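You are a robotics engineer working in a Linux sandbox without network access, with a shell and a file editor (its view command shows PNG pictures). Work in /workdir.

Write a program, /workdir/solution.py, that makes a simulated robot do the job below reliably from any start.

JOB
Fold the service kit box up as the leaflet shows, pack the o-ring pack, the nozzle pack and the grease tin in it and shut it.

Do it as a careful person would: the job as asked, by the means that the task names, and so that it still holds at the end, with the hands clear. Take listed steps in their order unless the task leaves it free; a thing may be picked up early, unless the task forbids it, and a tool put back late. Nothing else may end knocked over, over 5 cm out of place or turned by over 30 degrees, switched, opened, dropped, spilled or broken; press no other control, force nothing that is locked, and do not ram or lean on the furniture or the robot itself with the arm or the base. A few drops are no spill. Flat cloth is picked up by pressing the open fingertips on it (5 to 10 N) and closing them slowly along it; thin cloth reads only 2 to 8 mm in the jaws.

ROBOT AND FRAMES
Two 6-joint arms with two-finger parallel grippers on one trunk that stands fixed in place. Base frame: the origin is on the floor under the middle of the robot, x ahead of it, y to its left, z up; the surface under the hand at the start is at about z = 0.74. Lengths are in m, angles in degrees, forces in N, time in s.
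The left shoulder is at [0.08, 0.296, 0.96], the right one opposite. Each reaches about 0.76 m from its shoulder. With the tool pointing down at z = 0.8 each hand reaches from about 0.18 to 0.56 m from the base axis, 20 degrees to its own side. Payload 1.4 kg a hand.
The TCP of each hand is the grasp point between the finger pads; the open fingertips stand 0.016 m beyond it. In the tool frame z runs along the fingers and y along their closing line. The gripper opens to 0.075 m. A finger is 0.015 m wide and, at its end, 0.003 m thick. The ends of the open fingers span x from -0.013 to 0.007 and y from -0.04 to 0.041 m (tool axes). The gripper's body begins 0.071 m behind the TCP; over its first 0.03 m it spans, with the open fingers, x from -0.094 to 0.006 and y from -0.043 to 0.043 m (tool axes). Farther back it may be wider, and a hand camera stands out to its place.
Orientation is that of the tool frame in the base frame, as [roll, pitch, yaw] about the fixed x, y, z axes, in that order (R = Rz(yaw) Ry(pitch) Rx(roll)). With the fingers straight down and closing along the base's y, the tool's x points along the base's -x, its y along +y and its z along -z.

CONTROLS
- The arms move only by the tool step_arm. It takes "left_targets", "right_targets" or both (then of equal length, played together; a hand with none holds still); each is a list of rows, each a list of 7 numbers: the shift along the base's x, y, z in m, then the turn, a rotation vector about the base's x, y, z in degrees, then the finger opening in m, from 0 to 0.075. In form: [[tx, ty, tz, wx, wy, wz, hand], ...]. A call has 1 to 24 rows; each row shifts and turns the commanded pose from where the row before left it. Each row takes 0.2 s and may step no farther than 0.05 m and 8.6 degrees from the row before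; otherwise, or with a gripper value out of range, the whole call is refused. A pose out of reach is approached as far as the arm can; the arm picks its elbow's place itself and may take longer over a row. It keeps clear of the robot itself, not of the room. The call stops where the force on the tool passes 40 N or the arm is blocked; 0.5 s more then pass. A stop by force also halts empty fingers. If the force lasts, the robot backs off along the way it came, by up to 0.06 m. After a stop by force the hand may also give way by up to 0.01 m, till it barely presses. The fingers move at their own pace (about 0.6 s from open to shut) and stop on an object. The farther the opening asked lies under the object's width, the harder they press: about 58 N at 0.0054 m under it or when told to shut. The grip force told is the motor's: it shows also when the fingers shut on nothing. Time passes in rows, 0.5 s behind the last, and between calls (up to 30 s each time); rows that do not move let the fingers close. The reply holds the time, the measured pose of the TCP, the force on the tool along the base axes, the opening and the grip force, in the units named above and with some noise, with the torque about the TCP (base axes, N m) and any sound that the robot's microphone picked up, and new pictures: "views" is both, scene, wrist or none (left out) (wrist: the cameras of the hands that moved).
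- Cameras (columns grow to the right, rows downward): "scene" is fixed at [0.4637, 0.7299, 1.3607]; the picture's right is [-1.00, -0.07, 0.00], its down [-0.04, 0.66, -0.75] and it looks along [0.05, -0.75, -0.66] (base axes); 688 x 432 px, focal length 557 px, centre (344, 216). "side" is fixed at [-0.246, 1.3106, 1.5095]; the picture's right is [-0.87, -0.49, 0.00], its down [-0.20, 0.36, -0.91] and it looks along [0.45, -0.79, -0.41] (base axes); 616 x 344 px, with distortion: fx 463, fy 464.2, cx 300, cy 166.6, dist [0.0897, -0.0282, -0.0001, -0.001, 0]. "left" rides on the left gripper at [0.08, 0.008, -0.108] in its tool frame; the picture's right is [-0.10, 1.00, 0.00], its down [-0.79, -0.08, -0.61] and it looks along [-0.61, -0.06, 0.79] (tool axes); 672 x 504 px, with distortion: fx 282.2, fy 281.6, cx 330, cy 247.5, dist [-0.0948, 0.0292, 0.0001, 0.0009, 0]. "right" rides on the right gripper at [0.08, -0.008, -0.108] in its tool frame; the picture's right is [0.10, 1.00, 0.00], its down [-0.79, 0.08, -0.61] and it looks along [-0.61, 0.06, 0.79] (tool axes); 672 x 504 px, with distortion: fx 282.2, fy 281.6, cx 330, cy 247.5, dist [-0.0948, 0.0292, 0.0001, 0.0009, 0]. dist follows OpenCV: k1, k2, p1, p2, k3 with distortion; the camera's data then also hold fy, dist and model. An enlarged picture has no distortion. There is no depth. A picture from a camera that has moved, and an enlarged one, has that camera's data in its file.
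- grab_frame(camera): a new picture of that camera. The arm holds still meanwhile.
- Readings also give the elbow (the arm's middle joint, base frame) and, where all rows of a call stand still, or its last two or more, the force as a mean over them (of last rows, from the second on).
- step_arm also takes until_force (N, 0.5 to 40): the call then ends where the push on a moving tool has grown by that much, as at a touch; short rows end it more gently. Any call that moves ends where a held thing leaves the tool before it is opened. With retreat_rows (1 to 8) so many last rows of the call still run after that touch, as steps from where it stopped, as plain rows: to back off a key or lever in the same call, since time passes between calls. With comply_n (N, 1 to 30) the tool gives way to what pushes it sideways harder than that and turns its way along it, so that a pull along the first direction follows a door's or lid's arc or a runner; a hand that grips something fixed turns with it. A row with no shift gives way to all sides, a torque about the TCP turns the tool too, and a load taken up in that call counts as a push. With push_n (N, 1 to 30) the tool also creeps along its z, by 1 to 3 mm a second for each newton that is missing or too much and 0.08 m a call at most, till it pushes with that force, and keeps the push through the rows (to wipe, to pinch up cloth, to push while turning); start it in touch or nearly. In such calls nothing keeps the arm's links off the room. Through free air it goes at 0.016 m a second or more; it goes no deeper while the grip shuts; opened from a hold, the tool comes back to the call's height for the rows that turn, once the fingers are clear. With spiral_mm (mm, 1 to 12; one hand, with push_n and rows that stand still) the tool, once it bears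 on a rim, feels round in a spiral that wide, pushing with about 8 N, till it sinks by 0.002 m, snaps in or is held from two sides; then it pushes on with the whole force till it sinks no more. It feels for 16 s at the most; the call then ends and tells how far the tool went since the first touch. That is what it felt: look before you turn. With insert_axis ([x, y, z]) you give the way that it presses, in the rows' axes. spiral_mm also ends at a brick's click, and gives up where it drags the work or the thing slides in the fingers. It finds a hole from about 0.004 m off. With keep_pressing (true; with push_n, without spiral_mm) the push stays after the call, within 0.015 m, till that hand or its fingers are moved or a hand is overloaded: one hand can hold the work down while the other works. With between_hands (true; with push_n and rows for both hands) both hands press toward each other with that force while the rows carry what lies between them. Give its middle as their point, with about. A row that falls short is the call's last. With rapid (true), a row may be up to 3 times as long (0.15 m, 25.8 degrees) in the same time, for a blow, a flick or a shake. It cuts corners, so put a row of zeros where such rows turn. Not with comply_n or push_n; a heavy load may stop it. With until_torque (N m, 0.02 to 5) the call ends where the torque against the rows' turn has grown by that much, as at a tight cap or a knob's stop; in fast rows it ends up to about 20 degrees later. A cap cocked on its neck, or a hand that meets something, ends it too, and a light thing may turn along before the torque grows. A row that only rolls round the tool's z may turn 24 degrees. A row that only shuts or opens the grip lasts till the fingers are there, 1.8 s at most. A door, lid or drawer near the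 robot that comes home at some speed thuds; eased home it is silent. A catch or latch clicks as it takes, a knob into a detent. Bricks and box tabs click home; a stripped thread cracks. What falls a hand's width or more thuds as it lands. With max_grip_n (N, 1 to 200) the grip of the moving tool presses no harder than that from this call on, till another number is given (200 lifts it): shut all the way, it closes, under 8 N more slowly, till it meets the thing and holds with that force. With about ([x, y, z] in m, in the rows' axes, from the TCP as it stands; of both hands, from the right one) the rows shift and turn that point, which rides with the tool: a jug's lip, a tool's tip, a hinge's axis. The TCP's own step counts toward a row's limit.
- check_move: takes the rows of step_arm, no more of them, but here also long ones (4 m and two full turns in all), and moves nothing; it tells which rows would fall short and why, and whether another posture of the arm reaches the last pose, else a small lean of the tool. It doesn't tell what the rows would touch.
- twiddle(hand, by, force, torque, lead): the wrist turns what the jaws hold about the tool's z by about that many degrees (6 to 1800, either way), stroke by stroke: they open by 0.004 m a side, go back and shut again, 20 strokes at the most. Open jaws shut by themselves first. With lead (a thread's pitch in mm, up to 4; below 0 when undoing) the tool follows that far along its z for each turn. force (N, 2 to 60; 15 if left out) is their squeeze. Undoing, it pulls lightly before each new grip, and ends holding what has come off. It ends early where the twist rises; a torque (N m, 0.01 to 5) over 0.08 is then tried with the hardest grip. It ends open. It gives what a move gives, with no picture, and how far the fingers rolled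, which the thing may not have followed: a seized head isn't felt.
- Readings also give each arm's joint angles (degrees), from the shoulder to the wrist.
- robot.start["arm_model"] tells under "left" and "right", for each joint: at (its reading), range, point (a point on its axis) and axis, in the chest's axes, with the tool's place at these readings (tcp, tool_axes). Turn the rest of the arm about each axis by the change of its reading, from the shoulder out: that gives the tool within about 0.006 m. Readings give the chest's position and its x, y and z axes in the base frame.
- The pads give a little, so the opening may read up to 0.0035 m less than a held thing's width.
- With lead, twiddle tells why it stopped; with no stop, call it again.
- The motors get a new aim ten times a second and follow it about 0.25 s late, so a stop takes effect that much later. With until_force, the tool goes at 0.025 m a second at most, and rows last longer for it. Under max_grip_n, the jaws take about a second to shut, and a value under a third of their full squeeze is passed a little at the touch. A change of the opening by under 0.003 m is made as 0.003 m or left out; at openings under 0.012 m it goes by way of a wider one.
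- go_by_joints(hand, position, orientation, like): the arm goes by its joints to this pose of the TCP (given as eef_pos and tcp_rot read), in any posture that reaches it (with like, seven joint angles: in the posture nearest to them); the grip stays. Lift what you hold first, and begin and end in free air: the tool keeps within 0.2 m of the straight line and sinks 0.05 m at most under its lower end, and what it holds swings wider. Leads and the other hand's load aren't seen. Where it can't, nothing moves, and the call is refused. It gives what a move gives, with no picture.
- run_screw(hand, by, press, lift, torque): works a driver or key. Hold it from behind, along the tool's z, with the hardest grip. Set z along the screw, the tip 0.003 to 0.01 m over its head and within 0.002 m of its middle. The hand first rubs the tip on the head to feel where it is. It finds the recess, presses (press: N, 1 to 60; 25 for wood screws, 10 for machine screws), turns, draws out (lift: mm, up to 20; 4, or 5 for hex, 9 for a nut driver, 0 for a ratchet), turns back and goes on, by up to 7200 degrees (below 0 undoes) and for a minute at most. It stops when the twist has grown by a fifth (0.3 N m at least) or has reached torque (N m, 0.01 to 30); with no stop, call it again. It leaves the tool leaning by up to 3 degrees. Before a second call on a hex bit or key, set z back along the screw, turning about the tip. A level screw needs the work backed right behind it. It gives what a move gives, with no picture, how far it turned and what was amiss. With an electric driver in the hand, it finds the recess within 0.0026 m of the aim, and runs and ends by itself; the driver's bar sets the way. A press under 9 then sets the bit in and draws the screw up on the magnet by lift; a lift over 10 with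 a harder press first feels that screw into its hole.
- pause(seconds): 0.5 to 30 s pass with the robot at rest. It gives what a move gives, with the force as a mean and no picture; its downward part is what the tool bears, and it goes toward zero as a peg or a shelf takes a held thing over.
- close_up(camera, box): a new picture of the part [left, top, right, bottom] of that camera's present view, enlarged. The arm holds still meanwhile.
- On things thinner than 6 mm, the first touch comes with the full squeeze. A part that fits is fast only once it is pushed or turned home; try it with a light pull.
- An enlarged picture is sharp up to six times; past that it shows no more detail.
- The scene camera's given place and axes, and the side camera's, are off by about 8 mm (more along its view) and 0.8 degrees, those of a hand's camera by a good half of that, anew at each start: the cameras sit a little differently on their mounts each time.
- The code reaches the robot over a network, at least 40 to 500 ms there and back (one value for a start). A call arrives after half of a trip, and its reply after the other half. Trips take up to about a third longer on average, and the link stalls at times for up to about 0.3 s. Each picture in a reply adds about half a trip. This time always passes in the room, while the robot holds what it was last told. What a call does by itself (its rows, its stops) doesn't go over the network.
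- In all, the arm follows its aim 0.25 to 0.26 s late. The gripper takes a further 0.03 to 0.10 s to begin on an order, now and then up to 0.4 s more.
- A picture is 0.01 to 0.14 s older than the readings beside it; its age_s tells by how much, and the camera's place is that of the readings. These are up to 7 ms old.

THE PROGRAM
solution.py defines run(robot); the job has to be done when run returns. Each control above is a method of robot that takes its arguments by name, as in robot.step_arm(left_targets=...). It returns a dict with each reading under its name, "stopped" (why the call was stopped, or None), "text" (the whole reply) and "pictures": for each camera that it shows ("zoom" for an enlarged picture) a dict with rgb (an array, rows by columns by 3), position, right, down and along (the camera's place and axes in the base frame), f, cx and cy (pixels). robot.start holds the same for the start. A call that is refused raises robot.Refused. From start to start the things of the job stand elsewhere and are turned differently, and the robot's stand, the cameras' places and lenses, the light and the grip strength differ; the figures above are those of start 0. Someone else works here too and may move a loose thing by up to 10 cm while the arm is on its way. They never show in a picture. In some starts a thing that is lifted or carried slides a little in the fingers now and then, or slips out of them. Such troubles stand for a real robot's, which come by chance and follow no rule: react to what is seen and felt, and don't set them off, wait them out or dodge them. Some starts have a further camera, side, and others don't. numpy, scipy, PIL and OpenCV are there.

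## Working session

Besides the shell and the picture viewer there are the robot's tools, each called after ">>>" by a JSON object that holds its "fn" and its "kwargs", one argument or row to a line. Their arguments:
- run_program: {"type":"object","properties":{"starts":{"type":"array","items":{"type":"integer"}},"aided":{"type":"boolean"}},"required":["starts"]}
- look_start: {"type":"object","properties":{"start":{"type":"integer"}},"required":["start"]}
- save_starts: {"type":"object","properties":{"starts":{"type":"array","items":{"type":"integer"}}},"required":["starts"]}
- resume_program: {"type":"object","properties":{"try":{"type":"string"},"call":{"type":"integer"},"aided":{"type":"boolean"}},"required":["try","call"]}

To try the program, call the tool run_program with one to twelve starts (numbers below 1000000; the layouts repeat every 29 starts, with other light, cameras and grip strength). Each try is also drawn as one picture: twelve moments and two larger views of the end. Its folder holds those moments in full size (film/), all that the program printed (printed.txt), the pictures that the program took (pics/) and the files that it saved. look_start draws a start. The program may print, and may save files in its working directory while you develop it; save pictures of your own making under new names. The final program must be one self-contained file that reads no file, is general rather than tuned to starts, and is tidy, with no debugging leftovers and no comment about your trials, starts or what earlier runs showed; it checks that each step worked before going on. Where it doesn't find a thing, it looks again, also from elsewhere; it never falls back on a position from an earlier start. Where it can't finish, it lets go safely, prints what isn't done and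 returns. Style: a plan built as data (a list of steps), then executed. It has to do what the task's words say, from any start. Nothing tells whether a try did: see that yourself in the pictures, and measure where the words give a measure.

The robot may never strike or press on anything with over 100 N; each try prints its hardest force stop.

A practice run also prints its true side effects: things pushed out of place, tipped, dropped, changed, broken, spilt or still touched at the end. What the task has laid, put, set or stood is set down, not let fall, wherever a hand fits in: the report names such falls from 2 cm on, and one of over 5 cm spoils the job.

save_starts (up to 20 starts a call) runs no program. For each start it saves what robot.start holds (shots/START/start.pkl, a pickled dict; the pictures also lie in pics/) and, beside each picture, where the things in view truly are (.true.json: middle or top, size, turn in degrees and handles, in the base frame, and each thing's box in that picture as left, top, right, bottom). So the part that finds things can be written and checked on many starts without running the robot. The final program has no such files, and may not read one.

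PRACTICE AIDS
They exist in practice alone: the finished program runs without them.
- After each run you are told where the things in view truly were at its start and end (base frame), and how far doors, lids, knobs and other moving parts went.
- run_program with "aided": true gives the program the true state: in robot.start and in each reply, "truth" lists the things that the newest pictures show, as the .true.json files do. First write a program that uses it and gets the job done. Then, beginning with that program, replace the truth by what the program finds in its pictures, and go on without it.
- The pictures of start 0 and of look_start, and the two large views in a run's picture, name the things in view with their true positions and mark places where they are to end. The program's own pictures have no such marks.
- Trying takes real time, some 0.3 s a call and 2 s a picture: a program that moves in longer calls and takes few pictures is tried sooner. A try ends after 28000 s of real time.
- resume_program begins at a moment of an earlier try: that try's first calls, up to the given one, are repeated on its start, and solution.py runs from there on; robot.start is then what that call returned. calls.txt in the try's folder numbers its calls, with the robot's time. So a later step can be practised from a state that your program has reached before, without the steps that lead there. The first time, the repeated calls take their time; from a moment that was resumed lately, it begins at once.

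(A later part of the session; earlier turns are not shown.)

```bash
cd /workdir; ls; wc -l src/*.py; cat src/task.py
```

```text
__pycache__
build.sh
exp
pics
runs
shots
solution.py
src
start0
tmp
   59 src/body.py
   77 src/card.py
  220 src/find.py
  136 src/kin.py
  281 src/motion.py
  441 src/task.py
  278 src/track.py
   57 src/vision.py
  524 src/work.py
 2073 total


# ---------------------------------------------------------------- handling the things

# Poses of the left hand's fingertips for calibration: place (mm), roll, pitch and yaw.
HIGH_VIEWS = [((-30, 60, 160), 0, 0, 0), ((30, 170, 140), -25, 10, -40), ((-20, 0, 140), 12, 12, 30)]
LOW_VIEWS = [((0, 180, 70), -55, 8, 0), ((0, 110, 70), -30, 5, 0), ((-25, 0, 45), 0, 0, 0), ((-20, 60, 90), 22, 10, 0),
             ((0, 60, 70), 0, 10, -80), ((-80, 30, 60), 0, 28, 0), ((-60, 90, 80), -10, 0, 30)]

# The blank's place for folding; where the card and the hands sweep low over the table, and from
# where nothing can be fetched once the lid stands up (mm).
HOME = pose(None, (.375, 0, TABLE))
WORK_AREA = [np.divide(corners, 1000) for corners in (
    [(170, 140), (610, 135), (670, 70), (670, -70), (605, -165), (545, -215), (345, -295), (170, -295)],
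    [(170, 0), (170, 270), (435, 270), (495, 215), (495, 0)],
    [(595, 0), (595, -450), (900, -450), (900, 0)])]

# The blank's middle in the box frame, and where that has to be for the blank to be turned round.
MIDDLE = pose(None, (.057, 0, 0))
PIVOT = pose(None, (.42, -.025, TABLE))


def room(points, areas):
    """The least distance of points from the convex hulls of the areas; below zero inside."""
    hulls = [cv2.convexHull(np.float32(area[:, :2])) for area in areas]
    return min(-cv2.pointPolygonTest(hull, (float(p[0]), float(p[1])), True) for hull in hulls for p in points)


def clear_of_board(way):
    x, _, z = np.maximum(apply(way.T, np.vstack(hand_parts(way.opening))) - BOARD.max(0), 0).T
    return np.hypot(x, z).min() > .026


class Job(Folder):
    """All that the steps of the plan do and check."""

    def __init__(self, robot):
        super().__init__(Rig(robot), None)
        self.eyes = Eyes(self.rig)
        self.things = [Thing("o-ring pack", (75, 45, 18), dark_blue, (32, 25)),
                       Thing("nozzle pack", (85, 36, 19), yellow, (27, -29)),
                       Thing("grease tin", (47, 47, 18), red, (-46, -2))]
        self.looks, self.tips, self.places = {hand: [] for hand in HANDS}, {hand: [] for hand in HANDS}, []
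        self.held = {}
        self.seen, self.trust = dict.fromkeys(HINGES, 0.), 1.

    # Looking and calibrating.

    def step_aside(self, shift):
        """Park the hands, and take them that much further out."""
        self.park(*HANDS)
        if shift:
            self.rig.move({hand: [Way(PARK[hand], 0.).moved(shift * np.array([-.3, s, .2]))] for hand, s in SIGN.items()})

    def find_blank(self):
        for shift in (0, .07):
            self.step_aside(shift)
            for camera in CAMERAS:
                self.box = self.eyes.blank_in(camera)
                if self.box:
                    return self.survey(HIGH_VIEWS, HOME, .08)
        raise Trouble("no camera shows the blank")

    def survey(self, poses, frame, slack):
        """Calibrate the arms and the cameras on the flat blank, seen from these poses."""
        def seen_from(hand):
            view, arm = self.eyes.aligned(hand, self.box, slack), self.arms[hand]
            return [(arm.q, arm.side, len(self.places), inv(self.box.T) @ view.T)] if view else []

        looks = {hand: seen_from(hand) for hand in HANDS}
        for hand, s in SIGN.items():
            arm = self.arms[hand]
            for (x, y, z), roll, pitch, yaw in poses:
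                way = self.way(leaning(s * roll, pitch, s * yaw), (x, s * y, z), OPEN * (z < 50), frame=frame)
                if not arm.reaches(way.T):
                    continue
                self.rig.go(hand, way, speed=.2)
                looks[hand] += seen_from(hand)
                if way.opening:
                    view = self.eyes.take(hand, apply(arm.T, tip_marks(OPEN + .05)))
                    pixels = fingertips_in(view, arm.mount, arm.opening)
                    self.tips[hand] += [] if pixels is None else [(view, arm.opening, pixels)]
            self.park(hand)
        if min(map(len, looks.values())) <= len(poses) / 2:
            raise Trouble("the hands' cameras show too little of the blank")
        looks = {hand: self.looks[hand] + looks[hand] for hand in HANDS}
        places, misfits = calibrate(self.arms, looks, self.tips, [*self.places, self.box.T])
        if np.percentile(misfits, 80) > .002:
            raise Trouble("the views of the blank disagree")
        self.looks, self.places, self.box.T = looks, places, places[-1]
        for hand in HANDS:
            self.rig.go(hand, Way(PARK[hand], 0.))
        self.eyes.register(self.box)

    def look(self, creases={}):
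        """Park the hands and see how the card and the things lie now.

        Where the pictures leave doubt, look wider, at all folds, and from elsewhere.
        """
        creases = {name: span for name, span in creases.items() if name not in self.latched}
        folds = {name: creases.get(name, (0, 111)) for name in HINGES
                 if name in creases or self.box.angles[name] > 5 and name not in self.latched}
        loose = [thing for thing in self.things if thing.T is not None and not thing.packed]
        sights = []
        for margin, sought, shift in ((.05, creases, 0), (.2, folds, 0), (.1, folds, .07)):
            self.step_aside(shift)
            views = [self.eyes.take(camera, extent(self.box, margin)) for camera in CAMERAS]
            for thing in loose:
                thing.find(views, thing.T[:3, 3], .12)
            for view in views:
                view.hidden |= silhouette(view, [thing.corners(2) for thing in loose], 2)
            sights.append(follow_card(views, self.box, self.seen, sought))
            if share(sights[-1].hits) > min(.82, self.trust - .05):
                break
        box = max(sights, key=lambda box: share(box.hits))
        if share(box.hits) < .5:
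            raise Trouble("the pictures do not show the box clearly")
        self.box, self.seen, self.trust = box, dict(box.angles), share(box.hits)
        for thing in self.things:
            thing.T = self.berth(thing) if thing.packed else thing.T

    def search_table(self, things):
        """Look for things all over the table: from the parking poses, then from over either side."""
        for y in (None, .33, .12):
            views = [self.eyes.take("scene")]
            for hand, s in SIGN.items():
                if y:
                    self.rig.go(hand, Way(tool_at(leaning(0, 5), np.array([.30, s * y, .96])), 0.), speed=.2)
                views.append(self.eyes.take(hand))
                self.park(hand)
            things = [thing for thing in things if not thing.find(views, np.array([.42, -.02, TABLE]), .42)]
            if not things:
                return
        raise Trouble(f"the {things[0].name} is nowhere to be seen")

    # Moving things.

    def hand_for(self, thing):
        return "left" if thing.T[1, 3] > self.box.T[1, 3] else "right"

    def headroom(self, hand):
        """The height for the fingertips to cross the box at."""
        return max(outline_points(self.box)[:, 2].max() - TABLE + .02, .065) if hand == "right" else .075

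    def reaching(self, hand, point, roll=0, push=(0, 0, 0)):
        """Shut fingertips at a point, leaning by a roll, and outward where it is far."""
        out = (point - self.arms[hand].shoulder) * [1, 1, 0]
        tilt = np.clip((np.linalg.norm(out) - .43) * 210, 0, 42)
        R = rotvec(np.cross(unit(out), UP) * np.radians(tilt)) @ leaning(roll)
        return Way(tool_at(R, point), 0., push)

    def slide(self, tracks, force, lean=0):
        """Press fingertips on the first points of their tracks and draw what lies there along."""
        def ways(part, push=0, pull=0):
            return {hand: [self.reaching(hand, p, -SIGN[hand] * lean, pull * unit(track[-1] - track[0]) - push * UP)
                           for p in track[part]] for hand, track in tracks.items()}

        for hand, (first,) in ways(slice(1)).items():
            self.approach(hand, first.moved(.01 * UP), within=.002)
        self.rig.move(ways(slice(1), 2), .012)
        self.rig.move(ways(slice(1), force), .012)
        self.rig.move(ways(slice(None), force, .4 * force), .05)
        self.rig.move({hand: self.rise(hand, .04) for hand in tracks}, .05)

    def turning_poses(self):
        """The blank's poses through one stroke of turning about its middle; none if it lies nearly straight."""
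        d = difference(self.box.T @ MIDDLE, PIVOT)
        if abs(d[5]) < .7:
            return []
        d[5] = np.clip(d[5], -1.25, 1.25)
        return [shifted(self.box.T @ MIDDLE, d * t) @ inv(MIDDLE) for t in np.linspace(0, 1, 9)]

    def turn_blank(self, poses):
        """Turn the blank under two fingertips, which are level with each other half way."""
        halfway = poses[len(poses) // 2][:3, :3]
        self.slide({hand: [apply(T @ MIDDLE, halfway.T @ (0, .075 * s, CARD)) for T in poses] for hand, s in SIGN.items()}, 11, 20)
        self.box.T = poses[-2]

    def straighten(self):
        """Slide the blank toward its place. The fingertips creep on the card, so they go further."""
        if self.turning_poses():
            return self.turn_blank(self.turning_poses())
        d = difference(self.box.T, HOME)
        travel = np.linalg.norm(d[:3]) + .105 * abs(d[5])
        d *= min(1.08 + .008 / travel, .13 / np.linalg.norm(d[:3]))
        ahead = np.clip(.36 - self.box.T[0, 3], -.01, .05)
        self.slide({hand: [apply(shifted(self.box.T, d * t), (ahead, .105 * s, CARD)) for t in np.linspace(0, 1, 6)]
                    for hand, s in SIGN.items()}, 11, 20)

    def others(self, thing):
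        return [other.corners() for other in self.things if other is not thing]

    def sweep(self):
        """The areas that the blank covers on its way to its working place."""
        poses = self.turning_poses()
        if poses:
            poses += [PIVOT @ pose(rz(yaw)) @ inv(MIDDLE) for yaw in np.linspace(yaw_of(poses[-1]), 0, 9)]
        outlines = [outline_points(Box(T)) for T in (*(poses or [self.box.T]), HOME)]
        return [np.vstack(pair) for pair in zip(outlines, outlines[1:])]

    def grasps(self, thing, point):
        """The ways to take a thing from above if it lies at a point, the least turned first."""
        yaws = np.arange(-90, 91, 15) if thing.round else (yaw_of(thing.T) + 90) % 180 + np.array([-270, -90, 90])
        return [Way(tool_at(leaning(0, 0, yaw), point + .005 * UP), min(thing.size[1] + .024, OPEN))
                for yaw in sorted(yaws, key=abs) if abs(yaw) < 130]

    def grasp_for(self, hand, thing):
        """The best way to take a thing from above, if there is one."""
        card = outline_points(self.box)

        def merit(way):
            fingers = apply(way.T, block((-20, 7), np.array([-1, 1]) * (way.opening * 500 + 5), 0))
            return min(room(fingers, self.others(thing)), beside_hand(way, card), .012)

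        for way in sorted(self.grasps(thing, thing.T[:3, 3]), key=merit, reverse=True):
            if self.arms[hand].reaches(way.T, way.moved(.07 * UP).T) and clear_of_board(way) and beside_hand(way, card) > 0:
                return way

    def draw_near(self, hand, thing):
        """Draw a thing that cannot be taken where it lies to where it can."""
        start, card = thing.T[:3, 3], outline_points(self.box)
        ends = block(np.arange(min(start[0] * 1000 + 60, 380), 540, 15), np.arange(-335, 255, 15), TABLE * 1000)
        ends = ends[np.abs(np.linalg.norm((ends - self.arms[hand].shoulder)[:, :2], axis=1) - .36) < .08]

        def merit(end):
            free = min(room(np.linspace(start, end, 6)[2:], [*self.others(thing), card]), .055)
            beside = min(max(beside_hand(way, card) for way in self.grasps(thing, end)), .02)
            return 3 * free + 5 * beside - np.linalg.norm(end - start)

        end = max(ends, key=merit)
        near = beside_hand(self.reaching(hand, start + thing.size[2] * UP), card) < .01
        self.slide({hand: np.linspace(start, end, 6) + thing.size[2] * UP}, 5, 25 * near)
        thing.T = pose(thing.T[:3, :3], end)

    def pick(self, thing):
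        """Take a thing up and tell the hand; a thing that first had to be drawn nearer gives None."""
        hand = self.hand_for(thing)
        for _ in range(4):
            seen, grasp = thing.T[:3, 3], self.grasp_for(hand, thing)
            over = grasp.moved(.06 * UP) if grasp else self.reaching(hand, seen + .08 * UP)
            self.approach(hand, over, self.headroom(hand), .003)
            if not thing.find([self.eyes.take(hand)], seen, .12):
                self.park(hand)
                self.search_table([thing])
                return None
            if np.linalg.norm(thing.T[:3, 3] - seen) < .012:
                break
        grasp = self.grasp_for(hand, thing)
        if grasp is None:
            return self.draw_near(hand, thing)
        self.approach(hand, grasp.moved(.025 * UP), .06, .005)
        self.rig.reach(hand, grasp, speed=.06, within=.002)
        self.rig.grip(hand, 0., max_grip_n=25)
        self.held[hand] = thing
        self.check_hold(hand)
        thing.T = self.arms[hand].T @ inv(grasp.T) @ thing.T
        return hand

    def check_hold(self, hand):
        thing = self.held[hand]
        if abs(self.arms[hand].opening - thing.size[1] + .001) > .005:
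            raise Trouble(f"the {thing.name} is not held properly")

    def put(self, hand, target, height):
        """Carry the held thing to a pose and set it down there."""
        thing, arm = self.held[hand], self.arms[hand]
        hold = inv(thing.T) @ arm.T
        askew = yaw_of(hold @ pose(DOWN))
        there = Way(target @ pose(rz(-askew if thing.round else 180 * round(askew / 180))) @ hold, 0.)
        self.approach(hand, there.moved(min(height - .005, .058) * UP), height, .003)
        self.check_hold(hand)
        self.rig.go(hand, there.moved(.015 * UP), speed=.06)
        self.rig.reach(hand, there, speed=.04, within=.0015)
        thing.T = target
        self.release(hand)

    def release(self, hand):
        self.rig.grip(hand, min(self.held.pop(hand).size[1] + .009, OPEN), max_grip_n=200)

    def set_aside(self, areas):
        """Move the first thing that lies in any of these areas to a free spot."""
        thing = self.in_the_way(areas)[0]
        hand = self.pick(thing)
        if hand:
            ys = np.arange(185, 256, 10) if hand == "left" else np.arange(-335, -200, 10)
            spots = block(np.arange(385, 540, 10), ys, TABLE * 1000)
            spots = spots[np.linalg.norm((spots - self.arms[hand].shoulder)[:, :2], axis=1) < .468]
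            outline = thing.corners() @ thing.T[:3, :3] - thing.T[:3, 3] @ thing.T[:3, :3]
            spot = max(spots, key=lambda p: 3 * min(room(outline + p, [*areas, *self.others(thing)]), .02)
                       + min(room(outline + p, WORK_AREA), .015) - .02 * p[0] - .1 * abs(p[1]))
            self.put(hand, pose(None, spot), .035)
            thing.aside = spot

    def in_the_way(self, areas):
        """The things in these areas, except those for which there is no better spot."""
        return [thing for thing in self.things if not thing.packed and room(thing.corners(), areas) < .004
                and np.linalg.norm(thing.T[:3, 3] - thing.aside) > .015]

    def withdraw(self):
        """Set down what is held, let go of the card, and park."""
        with suppress(*self.rig.troubles):
            self.rig.ease()
        for hand, arm in self.arms.items():
            with suppress(*self.rig.troubles):
                if hand in self.held and arm.opening > .01:
                    self.rig.go(hand, Way(arm.T, 0.).moved((TABLE + .005 - apply(arm.T, TIP)[2]) * UP), until_force=8)
            with suppress(*self.rig.troubles):
                if hand in self.held:
                    self.release(hand)
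                elif apply(arm.T, TIP)[2] < TABLE + .19:
                    self.rig.back_off(hand)
        for hand in HANDS * 2:
            with suppress(*self.rig.troubles):
                self.park(hand)

    def berth(self, thing):
        return self.frame @ pose(None, (*np.divide(thing.berth, 1000), CARD - .001))

    def pack(self, thing):
        hand, berth = self.pick(thing), self.berth(thing)
        if hand:
            self.put(hand, berth, self.headroom(hand))
            self.rig.go(hand, *self.rise(hand, .07))
            thing.packed = thing.find([self.eyes.take(hand)], berth[:3, 3], .015)

    def locked(self):
        angles = self.box.angles
        return angles["front wall"] > 82 and angles["wall top"] + angles["inner wall"] > 168

    def front_is_lifted(self):
        return self.box.at(-163.8, 0, 0, "inner wall")[2] - self.box.T[2, 3] > .0115

    def is_shut(self, within):
        """Whether the tuck is in and the lid is level within so many degrees."""
        angles = self.box.angles
        return angles["back wall"] > 80 and angles["back wall"] + angles["lid"] > 180 - within and angles["tuck"] > 45

    def lies_at(self, T, within=.012, turn=4):
        d = difference(self.box.T, T)
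        return np.linalg.norm(d[:3]) < within and abs(np.degrees(d[5])) < turn


# ---------------------------------------------------------------- the plan

# creases: those that the step bends, with the angles to look for them at; None if there is nothing to look at.
# needs: steps whose results have to hold before this one is tried.
Step = namedtuple("Step", "name act done creases needs tries", defaults=({}, (), 5))


def plan(job):
    def bend(name, act, crease, low, high, creases, *needs):
        return Step(name, act, lambda: low <= job.box.angles[crease] <= high, creases, needs)

    def place(name, act, x, y, within=.016, turn=4, yaw=-90):
        turned = pose(rz(yaw), (x, y, TABLE))
        return Step(name, partial(act, turned), partial(job.lies_at, turned, within, turn), {}, [room])

    def clear(name, areas):
        return Step(name, lambda: job.set_aside(areas()), lambda: not job.in_the_way(areas()), {}, (), 10)

    front = {"front wall": (0, 96), "wall top": (0, 96)}
    back = {"back wall": (0, 96)}
    lid = back | {"lid": (0, 96), "tuck": (-12, 102)}
    way = clear("clear the blank's way", job.sweep)
    room = clear("make room for folding", lambda: WORK_AREA)
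    flat = Step("lay the blank straight again", job.straighten, partial(job.lies_at, HOME, .025, 8), {}, [way])
    home = Step("put the blank back", partial(job.turn_box, HOME), partial(job.lies_at, HOME, .03, 9), {}, [room])
    turned = place("turn the front to the left again", job.turn_box, .385, .045, .025, 7)
    between = place("bring the box between the hands", job.shift_tray, .36, .025)
    ears = [bend(f"fold the {hand} {end} ear in", partial(job.fold_ear, hand, end), f"{hand} {end} ear", 76, 106,
                 {f"{hand} {end} ear": (0, 135)}, home, room) for hand in HANDS for end in ENDS]
    packing = [Step(f"pack the {thing.name}", partial(job.pack, thing), partial(getattr, thing, "packed"), {}, [between], 7)
               for thing in job.things]
    shut = Step("shut the box", job.shut, partial(job.is_shut, 16), lid, [between])
    return [
        Step("find the blank", job.find_blank, lambda: len(job.places) > 0, None),
        Step("find the things to pack", partial(job.search_table, job.things),
             lambda: all(thing.T is not None for thing in job.things), None),
        Step("lay the blank straight", job.straighten, partial(job.lies_at, HOME), {}, [way], 12),
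        Step("calibrate close to the blank", lambda: job.survey(LOW_VIEWS, job.box.T, .01), lambda: len(job.places) > 1,
             {}, [flat, room]),
        bend("lift the right side", job.lift_right_side, "right side", 6, 110, {"right side": (0, 45)}, flat, room),
        bend("lift the left side", job.lift_left_side, "left side", 6, 110,
             {"right side": (0, 111), "left side": (0, 45)}, room),
        *[bend(f"stand the {hand} side up", partial(job.stand_side, hand), f"{hand} side", 76, 100,
               {f"{hand} side": (0, 111)}, room) for hand in ("right", "left")],
        *ears,
        place("turn the front to the left", job.turn_box, .385, .045),
        Step("lift the front wall", job.lift_front, job.front_is_lifted, dict.fromkeys(front, (0, 45)), [turned, room]),
        bend("bend the front wall's top", job.roll_front, "wall top", 45, 110, front, turned, room),
        Step("lock the front wall", job.lock_front, job.locked, front | {"inner wall": (0, 111)}, [turned, room]),
        bend("raise the back wall and fold the left wing", partial(job.fold_wing, "left"), "left wing", 80, 104,
             back | {"left wing": (0, 120)}, room, place("bring the left wing within reach", job.shift_tray, .365, .12)),
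        bend("fold the right wing", partial(job.fold_wing, "right"), "right wing", 80, 104, back | {"right wing": (0, 120)},
             room, place("bring the right wing within reach", job.shift_tray, .403, .14, .012, 3, -84)),
        bend("fold the tuck", job.bend_tuck, "tuck", 48, 95,
             back | {"tuck": (0, 96)}, room, place("bring the tuck within reach", job.shift_tray, .38, .11)),
        *packing,
        shut,
        Step("press the lid home", job.press_lid, partial(job.is_shut, 3), lid, [shut], 3),
    ]


def first_to_do(step):
    return next((first_to_do(need) for need in step.needs if not need.done()), step)


def attempt(job, name, act):
    try:
        act()
    except job.rig.troubles as trouble:
        print(f"Trouble while trying to {name}: {trouble}")
        job.withdraw()
        return False
    return True


def carry_out(job, goal):
    """Work on a step, and on what it needs, till the pictures show it done."""
    tries = Counter()
    while not goal.done():
        step = first_to_do(goal)
        tries[step.name] += 1
        if tries[step.name] > step.tries:
            raise Trouble(f"cannot {step.name}")
        attempt(job, step.name, step.act)
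        if step.creases is not None and not any(attempt(job, "look", partial(job.look, step.creases)) for _ in range(2)):
            raise Trouble("cannot see the box")


def run(robot):
    job = Job(robot)
    steps = plan(job)
    try:
        while steps:
            carry_out(job, steps[0])
            steps.pop(0)
        print("The box is folded, packed and shut.")
    except job.rig.troubles as trouble:
        job.withdraw()
        print(f"Giving up: {trouble}. Not done: " + "; ".join(step.name for step in steps))
```

```bash
cd /workdir; cat src/find.py; cat exp/dev.py
```

```text
# ---------------------------------------------------------------- looking

BOARD = block((-150, 145), (-450, 450), (780, 830))
PARK = {hand: tool_at(leaning(-16 * s, 10), np.array([.28, .24 * s, .955])) for hand, s in SIGN.items()}
TABLE_TOP = block(np.arange(340, 640, 15), np.arange(-400, 250, 15), TABLE * 1000)
CAMERAS = ("scene", *HANDS)


def ramp(x, zero, one):
    return np.clip((x - zero) / (one - zero), 0, 1)


# Colours are judged by the logarithms of red, green and blue over those of the table.

def dark_blue(r, g, b):
    return ramp(b - 1.15 * r, .55, .75)


def yellow(r, g, b):
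    return ramp(g - b, .1, .45)


def red(r, g, b):
    return ramp(r - g, .15, .45)


class Thing:
    """A thing to pack: its size, its colour, its place in the box, and where it was last seen."""

    def __init__(self, name, size, colour, berth):
        self.name, self.size, self.colour, self.berth = name, np.divide(size, 1000), colour, berth
        self.round = size[0] == size[1]
        self.T = None
        self.aside = np.zeros(3)
        self.packed = False

    def outside(self, points):
        """How far points, given in the thing's own frame, lie outside its outline."""
        if self.round:
            return np.linalg.norm(points[..., :2], axis=-1) - self.size[0] / 2
        return (np.abs(points[..., :2]) - self.size[:2] / 2).max(-1)

    def corners(self, margin=0):
        x, y, z = self.size * 1000
        return apply(self.T, block((-x / 2 - margin, x / 2 + margin), (-y / 2 - margin, y / 2 + margin), (0, z)))

    def find(self, views, centre, reach):
        """Look for the thing within reach of a point, standing at its level. Tells whether it is there."""
        tints = []
        for view in views:
            letter = int(.003 * view.f[0] / np.linalg.norm(centre - view.T[:3, 3])) * 2 + 1
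            tint = cv2.morphologyEx(self.colour(*view.tints).astype(np.float32), cv2.MORPH_CLOSE, np.ones((letter, letter)))
            tints.append(np.where(view.hidden, np.nan, tint))
        yaws = np.arange(0, 1 if self.round else 180, 10)
        for cell in (.003, .001):
            n, m = int(reach / cell), int(.06 / cell)
            grid = np.arange(-n - m, n + m + 1) * cell
            maps = np.array([np.minimum(*[view.from_above(tint, centre[0] + grid, centre[1] + grid, centre[2] + z)
                                          for z in (0, self.size[2])]) for view, tint in zip(views, tints)])
            seen = np.nansum(maps, 0) / np.maximum(np.isfinite(maps).sum(0), 1)
            around = np.stack(np.broadcast_arrays(grid[n:-n, None], grid[None, n:-n], 0), -1)
            matches = []
            for yaw in yaws:
                d = self.outside(around @ rz(yaw)) / cell
                inside = np.clip(.5 - d, 0, 1)
                ring = np.clip(.5 + .008 / cell - d, 0, 1) - inside
                matches.append(cv2.filter2D(seen, -1, inside / inside.sum() - 1.6 * ring / ring.sum())[m:-m, m:-m])
            a, i, j = np.unravel_index(np.argmax(matches), np.shape(matches))
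            centre, reach, yaw = centre + np.array([i - n, j - n, 0]) * cell, .006, yaws[a]
            yaws = yaws if self.round else yaw + np.arange(-9, 10, 1.5)
        found = np.max(matches) > .42
        if found:
            self.T = pose(rz(yaw), centre)
        return found


class Eyes:
    """The scene camera and the hands' cameras, with what their given poses are off by."""

    def __init__(self, rig):
        self.rig = rig
        self.whole = {camera: View(rig.robot.start["pictures"][camera]) for camera in CAMERAS}
        self.corrections = dict.fromkeys(CAMERAS, np.eye(4))
        self.table = {}

    def given_pose(self, camera):
        return self.rig.arms[camera].camera if camera in HANDS else self.whole[camera].told

    def pose_of(self, camera):
        """The corrections of a hand's camera hold for its parking pose."""
        away = camera in HANDS and np.linalg.norm(difference(self.rig.arms[camera].T, PARK[camera])) > .04
        return self.given_pose(camera) if away else self.corrections[camera] @ self.given_pose(camera)

    def take(self, camera, points=None):
        """A new picture, enlarged to these points, with the robot masked."""
        if points is None:
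            picture = self.rig.robot.grab_frame(camera=camera)["pictures"][camera]
        else:
            whole = self.whole[camera]
            u = np.clip(whole.project(points, self.pose_of(camera)), 0, whole.size)
            half = whole.size / 2 * np.clip((np.ptp(u, axis=0) / whole.size).max(), 1 / 6, 1)
            middle = np.clip((u.min(0) + u.max(0)) / 2, half, whole.size - half)
            part = np.r_[middle - half, middle + half].round().astype(int).tolist()
            picture = self.rig.robot.close_up(camera=camera, box=part)["pictures"]["zoom"]
        view = View(picture)
        if camera in HANDS:
            arm = self.rig.arms[camera]
            arm.q = arm.chain.ik(view.told @ inv(arm.told_mount), arm.q)
        view.T = self.pose_of(camera)
        parts = [BOARD, *[part for arm in self.rig.arms.values() for part in arm_parts(arm)]]
        view.hidden = silhouette(view, parts, int(view.f[0] * (.025 if camera in HANDS else .012)))
        view.tints = self.tints(camera, view)
        return view

    def tints(self, camera, view):
        light = np.log(cv2.GaussianBlur(view.rgb.astype(np.float32), (0, 0), .8) + 8)
        u = view.project(TABLE_TOP)
        x, y = u[view.shows(u)].astype(int).T
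        brown = light[y, x][light[y, x, 0] - light[y, x, 2] > .4]
        if len(brown) > 30 or camera not in self.table:
            self.table[camera] = np.median(brown if len(brown) else light.reshape(-1, 3), 0)
        return np.moveaxis(light - self.table[camera], -1, 0)

    def blank_in(self, camera):
        """The flat blank, turned any way, as a new picture shows it; None if it does not."""
        view = self.take(camera)
        given = view.T
        for yaw in (0, 180, 90, -90):
            view.T = given
            box = search_card([view], Box(pose(rz(yaw), (.44, 0, TABLE)) @ pose(None, (-.05, 0, 0))), .22, 46)
            fit_card([view], box, np.zeros(6), {}, [[.015] * 3 + [.05] * 3], [.015, .01, .006, .003, .002])
            hits = agreement([view], box)
            if share(hits) > .8 and hits.sum() > 100:
                return box

    def aligned(self, camera, box, slack):
        """A new picture with its camera fitted to the flat blank, or None if it shows too little of that."""
        view = self.take(camera, None if camera in HANDS else extent(box, slack + .02))
        given, turn = view.T, .06 if camera in HANDS else .015
        for tilt in ((0, 0), (1, 0), (-1, 0), (0, 1), (0, -1)):
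            view.T = shifted(given, turn * np.r_[0, 0, 0, tilt, 0])
            if slack > .02:
                view.T = box.T @ inv(search_card([view], box, slack, 12).T) @ view.T
            fit_card([view], box, np.zeros(6), {}, [[.015] * 3 + [turn] * 3], [.016, .012, .008, .005, .003, .002, .0012])
            hits = agreement([view], box)
            if share(hits) > .75 and hits.sum() > 70:
                return view

    def register(self, box):
        """Make all cameras agree on the flat blank, the hands being parked."""
        for camera in CAMERAS:
            view = self.aligned(camera, box, .05)
            if view:
                self.corrections[camera] = view.T @ inv(self.given_pose(camera))


def outline_points(box):
    frames = np.array([*map(box.frames().get, PANELS)])[EDGE_PANEL]
    return np.einsum("nij,nj->ni", frames[:, :3, :3], EDGE_POINT) + frames[:, :3, 3]


def extent(box, margin):
    """Points that bound the card, with a margin round it."""
    return (outline_points(box)[:, None] + block((-1000, 1000), (-1000, 1000), (0, 1000)) * margin).reshape(-1, 3)


def follow_card(views, box, before, creases):
    """The card as the views show it, with the edge points that they bear out.

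    box is what is expected, before the angles that were last seen, and creases the ranges of
    those that were worked on since, from the floor outward.
    """
    place, cameras = [.01, .01, 0, 0, 0, .05], [[.0006] * 3 + [.002] * 3] * len(views)
    starts = [view.T for view in views]
    steady, loose = ~edges_carried_by(creases), dict.fromkeys(HINGES, 3)

    def fit(box, bends, radii, among=True):
        for view, T in zip(views, starts):
            view.T = T
        box = fit_card(views, box, place, bends, cameras, radii, among)
        box.hits = agreement(views, box, among)
        return box

    def scanned(box, branch, alone):
        for k, crease in enumerate(branch):
            later = branch[k + 1:] if alone and crease != "wall top" else []
            low, high = creases[crease]
            box = scan_crease(views, box, crease, np.arange(low, high + 1, 3), ~edges_carried_by(later))
        return box

    def best(boxes):
        """The first is what is expected; another has to be clearly better."""
        return max(boxes, key=lambda box: 2 * box.hits.sum() - len(box.hits) + 30 * (box is boxes[0]))

    def refined(box):
        return fit(box, loose | dict.fromkeys(creases, 8), [.004, .003, .002, .0015])

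    def shapes(box, branch):
        """The card as it is expected, as it was, and as it may have sprung back."""
        return (box, box.bent({name: before[name] for name in branch}),
                box.bent({name: .62 * box.angles[name] for name in branch}))

    def unfolded(box):
        for root in dict.fromkeys(carried_by(crease)[-1] for crease in creases):
            branch = [crease for crease in creases if root in carried_by(crease)]
            box = best([box, *[refined(scanned(shape, branch, k < 2)) for k, shape in enumerate(shapes(box, branch))]])
        return refined(box)

    found = []
    for reach, turn in ((0, 0), (.03, 8), (.06, 16), (.14, 40), (.22, 100)):
        for shape in shapes(box, creases)[:3 if reach and creases else 1]:
            rough = search_card(views, shape, reach, turn, steady) if reach else shape
            placed = fit(rough, loose, [.008, .005, .003, .002], steady)
            if share(placed.hits) > .3 or not found:
                found.append(unfolded(refined(placed.bent({crease: shape.angles[crease] for crease in creases}))))
            if share(best(found).hits) > .7:
                return best(found)
    return max(found, key=lambda box: 3 * box.hits.sum() - len(box.hits))

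import pickle, os, time, traceback
np.set_printoptions(precision=1,suppress=True,linewidth=200)
def truth_angles(truth):
    out={}
    for t in truth:
        if 'now' in t and t['name'].startswith('service kit box '):
            n=t['name'][16:].replace('lid wing','wing')
            out[n if n in HINGES else 'tuck' if ('flap' in n or 'tuck' in n) else n]=t['now']
    return out
def truth_box(truth):
    T={t['name']:t for t in truth}; A=[];B=[]
    ref={'':(0,0),' left front ear':(-94.3,109),' right front ear':(-94.3,-109),' left side':(0,109.2),' right side':(0,-109.2),' inner wall':(-143.1,0),' front wall':(-91.9,0),' wall top':(-117.7,0),' back wall':(91.9,0),' left back ear':(91.1,109),' right back ear':(91.1,-109),' lid':(178.3,0),' left lid wing':(181.1,98.8),' right lid wing':(181.1,-98.8)}
    for k,p in ref.items():
        if 'service kit box'+k in T: A.append(complex(*p)/1000); B.append(complex(*T['service kit box'+k]['centre'][:2]))
    A,B=np.array(A),np.array(B); r=((B-B.mean())*np.conj(A-A.mean())).sum(); r/=abs(r); c=B.mean()-r*A.mean()
    return pose(rz(np.degrees(np.angle(r))),[c.real,c.imag,.74])
def overlay(view,box,name=None):
    im=np.ascontiguousarray(view.rgb[...,::-1]); k,P,u,n=visible_edges(view,box); ok=agreement([view],box)
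    im[view.hidden>0]=im[view.hidden>0]//2+np.uint8([60,0,0])
    for p,o in zip(u,ok): cv2.circle(im,(int(p[0]*16),int(p[1]*16)),16,(0,200,0) if o else (0,0,255),-1,cv2.LINE_AA,4)
    if name: cv2.imwrite(name,im)
    return im
def abbr(k): return ''.join(w[0] for w in k.split()).upper()
def short(a): return ' '.join(abbr(k)+f'={v:.0f}' for k,v in a.items() if abs(v)>2.5)
COST={}
import builtins
def print(*a,echo=False):
    with open('log.txt','a') as f: builtins.print(*a,file=f)
    if echo or str(a[0]).startswith(('FAILED','end call')): builtins.print(*a)
class Count:
    def __init__(s,robot,n=0): s.robot=robot; s.n=n; s.start=robot.start; s.Refused=robot.Refused; s.truth={}; s.fresh={}; s.t=0; s.note(robot.start)
    def note(s,r):
        s.t=r.get('time_s',s.t)
        if r.get('truth') and r.get('pictures'):
            s.truth|={t['name']:t for t in r['truth']}; s.fresh|={t['name']:t for t in r['truth']}
    def __getattr__(s,k):
        f=getattr(s.robot,k)
        def g(**kw):
            s.n+=1; t=time.time(); r=f(**kw); s.note(r); c=COST.setdefault(k,[0,0]); c[0]+=1; c[1]+=time.time()-t
            extra=[l[:200] for l in r['text'].split('\n') if not l.startswith(('time','left_','right_','chest','left joints','right joints')) and 'times; it has' not in l and l.strip() and l!='taken' and not l.startswith('stops so far')]
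            if extra: print('  call',s.n,extra)
            return r
        return g
def register_module():
    import sys,types
    m=types.ModuleType(__name__); m.__dict__.update(globals()); sys.modules[__name__]=m
def lean_view(v):
    v=copy.copy(v); v.rgb=cv2.imencode('.png',v.rgb)[1]; v.hidden=cv2.imencode('.png',v.hidden)[1]; v.white=None; v.tints=None; return v
def full_view(v,table=None):
    v=copy.copy(v); v.rgb=cv2.imdecode(v.rgb,1); v.hidden=cv2.imdecode(v.hidden,0); v.white=whiteness(v.rgb); return v
def save(name,job):
    register_module(); r=job.rig.robot; job.rig.robot=None; rep=job.rig.reply; job.rig.reply=None
    for t in job.tips.values():
        for v,_,_ in t: v.tints=v.white=v.rgb=v.hidden=None
    pickle.dump((r.n,job),open(f'ck_{name}.pkl','wb')); job.rig.robot=r; job.rig.reply=rep
class U(pickle.Unpickler):
    def find_class(s,m,n): return globals()[n] if n in globals() and not m.startswith(('numpy','scipy','builtins')) else super().find_class(m,n)
def load(path,robot):
    n,job=U(open('/workdir/runs/'+path,'rb')).load(); job.rig.robot=Count(robot,n); job.rig.reply=robot.start
    if not hasattr(job,'latched'):
        job.latched=('wall top','inner wall') if job.locked() else (); job.trust=1.
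        for t in job.things: t.packed=t.T is not None and job.locked() and np.linalg.norm(t.T[:3,3]-job.box.T[:3,3])<.07
    return job
def resumed(robot):
    if FROM: return FROM,int(FROM.split('_')[-1][:-4])
    """(checkpoint path, step) whose call time matches the start"""
    import glob
    found=[]
    for d in sorted(glob.glob('/workdir/runs/0[6-9]*')+glob.glob('/workdir/runs/1*'))[::-1]:
        if not os.path.exists(d+'/calls.txt'): continue
        for l in open(d+'/calls.txt'):
            w=l.split()
            if len(w)>2 and w[0].isdigit() and abs(float(w[1])-robot.start['time_s'])<6:
                for p in glob.glob(d+'/ck_*.pkl'):
                    n,job=U(open(p,'rb')).load()
                    if n==int(w[0]) and max(np.abs(a.chain.fk(a.q)[:3,3]-robot.start[h+'_eef_pos']).max() for h,a in job.arms.items())<.0015: found.append((p[14:],int(p.split('_')[-1][:-4])))
        if found: return min(found,key=lambda f:f[1])
def load_of(arm):
    qa=arm.chain.ik(arm.aim,arm.q); J=arm.chain.jacobian(arm.q)[1]
    tau=(qa-arm.q-arm.lead(arm.q,arm.side))*arm.STIFFNESS; w=1/(arm.FRICTION*arm.STIFFNESS)
    return np.linalg.lstsq(J[:3].T*w[:,None],tau*w,rcond=None)[0]
def true_place(job):
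    T=job.rig.robot.truth; b=T.get('service kit box')
    if not b: return None
    ax=[T[k]['axis'] for k in T if k.endswith(('front wall','back wall')) and k in job.rig.robot.fresh]
    yaw=np.degrees(np.arctan2(-ax[0][0],ax[0][1])) if ax and not b.get('tilt') else b['yaw']+90
    return np.array(b['centre']),(yaw-yaw_of(job.box.T)+90)%180-90,b.get('tilt')
def report(job,tag):
    r=job.rig.robot; b=job.box
    out=f'{tag} t{r.t:.0f} trust{share(getattr(b,"hits",np.zeros(0))):.2f} box{b.T[:2,3]*1000} {yaw_of(b.T):.1f} {short(b.angles)}'
    p=true_place(job)
    if p:
        ta=truth_angles(r.fresh.values())
        out+=f' || off{(p[0]-b.T[:3,3])[:2]*1000} {p[1]:.1f}'+(f' tilt{p[2]}' if p[2] else '')+' true: '+' '.join(f'{abbr(k)}={v:.0f}' for k,v in ta.items() if abs(v-b.angles[k])>2.5)
        for t in job.things:
            if t.T is not None and t.name in r.fresh:
                c=r.fresh[t.name]; e=(np.array(c['centre'])-t.T[:3,3])[:2]*1000-(p[0]-b.T[:3,3])[:2]*1000; y=0 if t.round else (c['yaw']-yaw_of(t.T)+90)%180-90
                if np.abs(e).max()>3.5 or abs(y)>4 or c.get('tilt'): out+=f' !{t.name[:3]}{e} {y:.0f} tilt{c.get("tilt")}'
    print(out)
def say(job,tag,h=None,finger=0,cam='scene'):
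    r=job.rig.robot; r.fresh={}; r.grab_frame(camera=cam); out='    '+tag
    if h:
        a=job.arms[h]; out+=f' {job.tip(h,finger)} F{job.frame[:3,:3].T@load_of(a)} o{a.opening*1000:.1f}'
    p=true_place(job); print(out,short(truth_angles(r.fresh.values())),f'box{(p[0]-job.box.T[:3,3])*1000} {p[1]:.0f} t{p[2]}' if p else '')
_follow=follow_card; _look=Job.look; _survey=Job.survey; _find=Thing.find
LOOKS=[]
def follow_card(views,box,before,creases):
    global VIEWS
    LOOKS.append(([lean_view(v) for v in views],copy.deepcopy(box),dict(before),dict(creases))); VIEWS=views; return _follow(views,box,before,creases)
def look(job,creases={}):
    r=job.rig.robot; r.fresh={}; LOOKS.clear(); t=time.process_time()
    try: _look(job,creases); views=VIEWS
    finally:
        register_module(); pickle.dump((LOOKS[:],list(r.fresh.values()),job.things,job.eyes.table),open(f'look_{r.n:04d}.pkl','wb'))
    cv2.imwrite(f'look_{r.n:04d}.jpg',np.hstack([cv2.resize(overlay(v,job.box),(600,int(600*v.size[1]/v.size[0])))[:376] for v in views]))
    report(job,f'  look{r.n}{"x"+str(len(LOOKS)) if len(LOOKS)>1 else ""} cpu{time.process_time()-t:.1f}'); return views
def survey(job,*a):
    try: _survey(job,*a)
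    finally: print('  survey',[len(v) for v in job.looks.values()],[len(v) for v in job.tips.values()],getattr(job,'misfits',np.zeros(0))*1000)
    report(job,'  surveyed')
def find(t,views,centre,reach):
    ok=_find(t,views,centre,reach)
    if len(views)==1 or reach>.2: print(f'    {t.name}',t.T[:3,3]*1000 if ok else None,f'{yaw_of(t.T):.0f}' if ok else '')
    return ok
_hold=Job.check_hold
def check_hold(job,hand):
    t=job.held[hand]; r=job.rig.robot; r.fresh={}; r.grab_frame(camera=hand); c=r.fresh.get(t.name); a=job.arms[hand]; p=true_place(job)
    if c: print(f'    held {t.name[:3]} o{a.opening*1000:.1f} at',(np.array(c['centre'])-apply(a.T,TIP)-(p[0]-job.box.T[:3,3] if p else 0))*1000,f'yaw{(c["yaw"]-yaw_of(a.T)+90)%180-90:.0f} tilt{c.get("tilt")}')
    _hold(job,hand)
Job.check_hold=check_hold; Job.look=look; Job.survey=survey; Thing.find=find
_first=first_to_do
def first_to_do(step):
    s=_first(step)
    if s is not step and not any(n is s or not n.done() for n in s.needs): print('  >',s.name)
    return s
UNTIL=FROM=None
MOVES=[]; _move=Rig.move; _grip=Rig.grip; GRIPS=[]
def rec_move(rig,paths,*a,**k):
    import sys
    b={h:(rig.arms[h].q.copy(),rig.arms[h].side.copy()) for h in paths}; _move(rig,paths,*a,**k)
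    f=sys._getframe(1); names=[]
    while f and len(names)<5: names.append(f.f_code.co_name); f=f.f_back
    for h in paths:
        m=rig.arms[h]; qa=m.chain.ik(m.aim,m.q); w=paths[h][-1]
        MOVES.append(dict(n=getattr(rig.robot,'n',0),hand=h,names=names,q=m.q.copy(),qa=qa,side=m.side.copy(),q0=b[h][0],side0=b[h][1],lead=m.lead(m.q,m.side),load=m.shoulder_load(m.q),push=m.push.copy(),grip=m.grip,opening=m.opening,err=apply(m.T,TIP)-apply(w.T,TIP),force=m.force))
def rec_grip(rig,h,o,**k):
    import sys
    _grip(rig,h,o,**k); GRIPS.append((getattr(rig.robot,'n',0),sys._getframe(1).f_code.co_name,sys._getframe(2).f_code.co_name,o,rig.arms[h].opening))
Rig.move=rec_move; Rig.grip=rec_grip
def run(robot):
    t0=time.time()
    if robot.start['time_s']>1: path,first=resumed(robot); job=load(path,robot); print('resumed',path,echo=True)
    else: job=Job(Count(robot)); first=0
    steps=plan(job)
    for k,step in list(enumerate(steps))[first:UNTIL]:
        save(k,job)
        if not step.done(): print(f'[{k}] {step.name} call {job.rig.robot.n} real{time.time()-t0:.0f}')
        try: carry_out(job,step)
        except job.rig.troubles as e: print('FAILED',step.name,e); break
    else: save(k+1,job); print('end call',job.rig.robot.n,f'real{time.time()-t0:.0f}')
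    pickle.dump((MOVES,GRIPS),open('moves.pkl','wb')); job.withdraw(); print('cost',{k:(n,round(t)) for k,(n,t) in COST.items()})
def snap(job,tag,cam='scene',hand=None,size=.05):
    r=job.rig.robot
    if hand: pts=apply(job.arms[hand].T,TIP)+block(*[(-1000,1000)]*3)*size
    else: pts=extent(job.box,size)
    v=job.eyes.take(cam,pts); cv2.imwrite(f's_{r.n:04d}_{tag}.jpg',v.rgb[...,::-1]); return v
```

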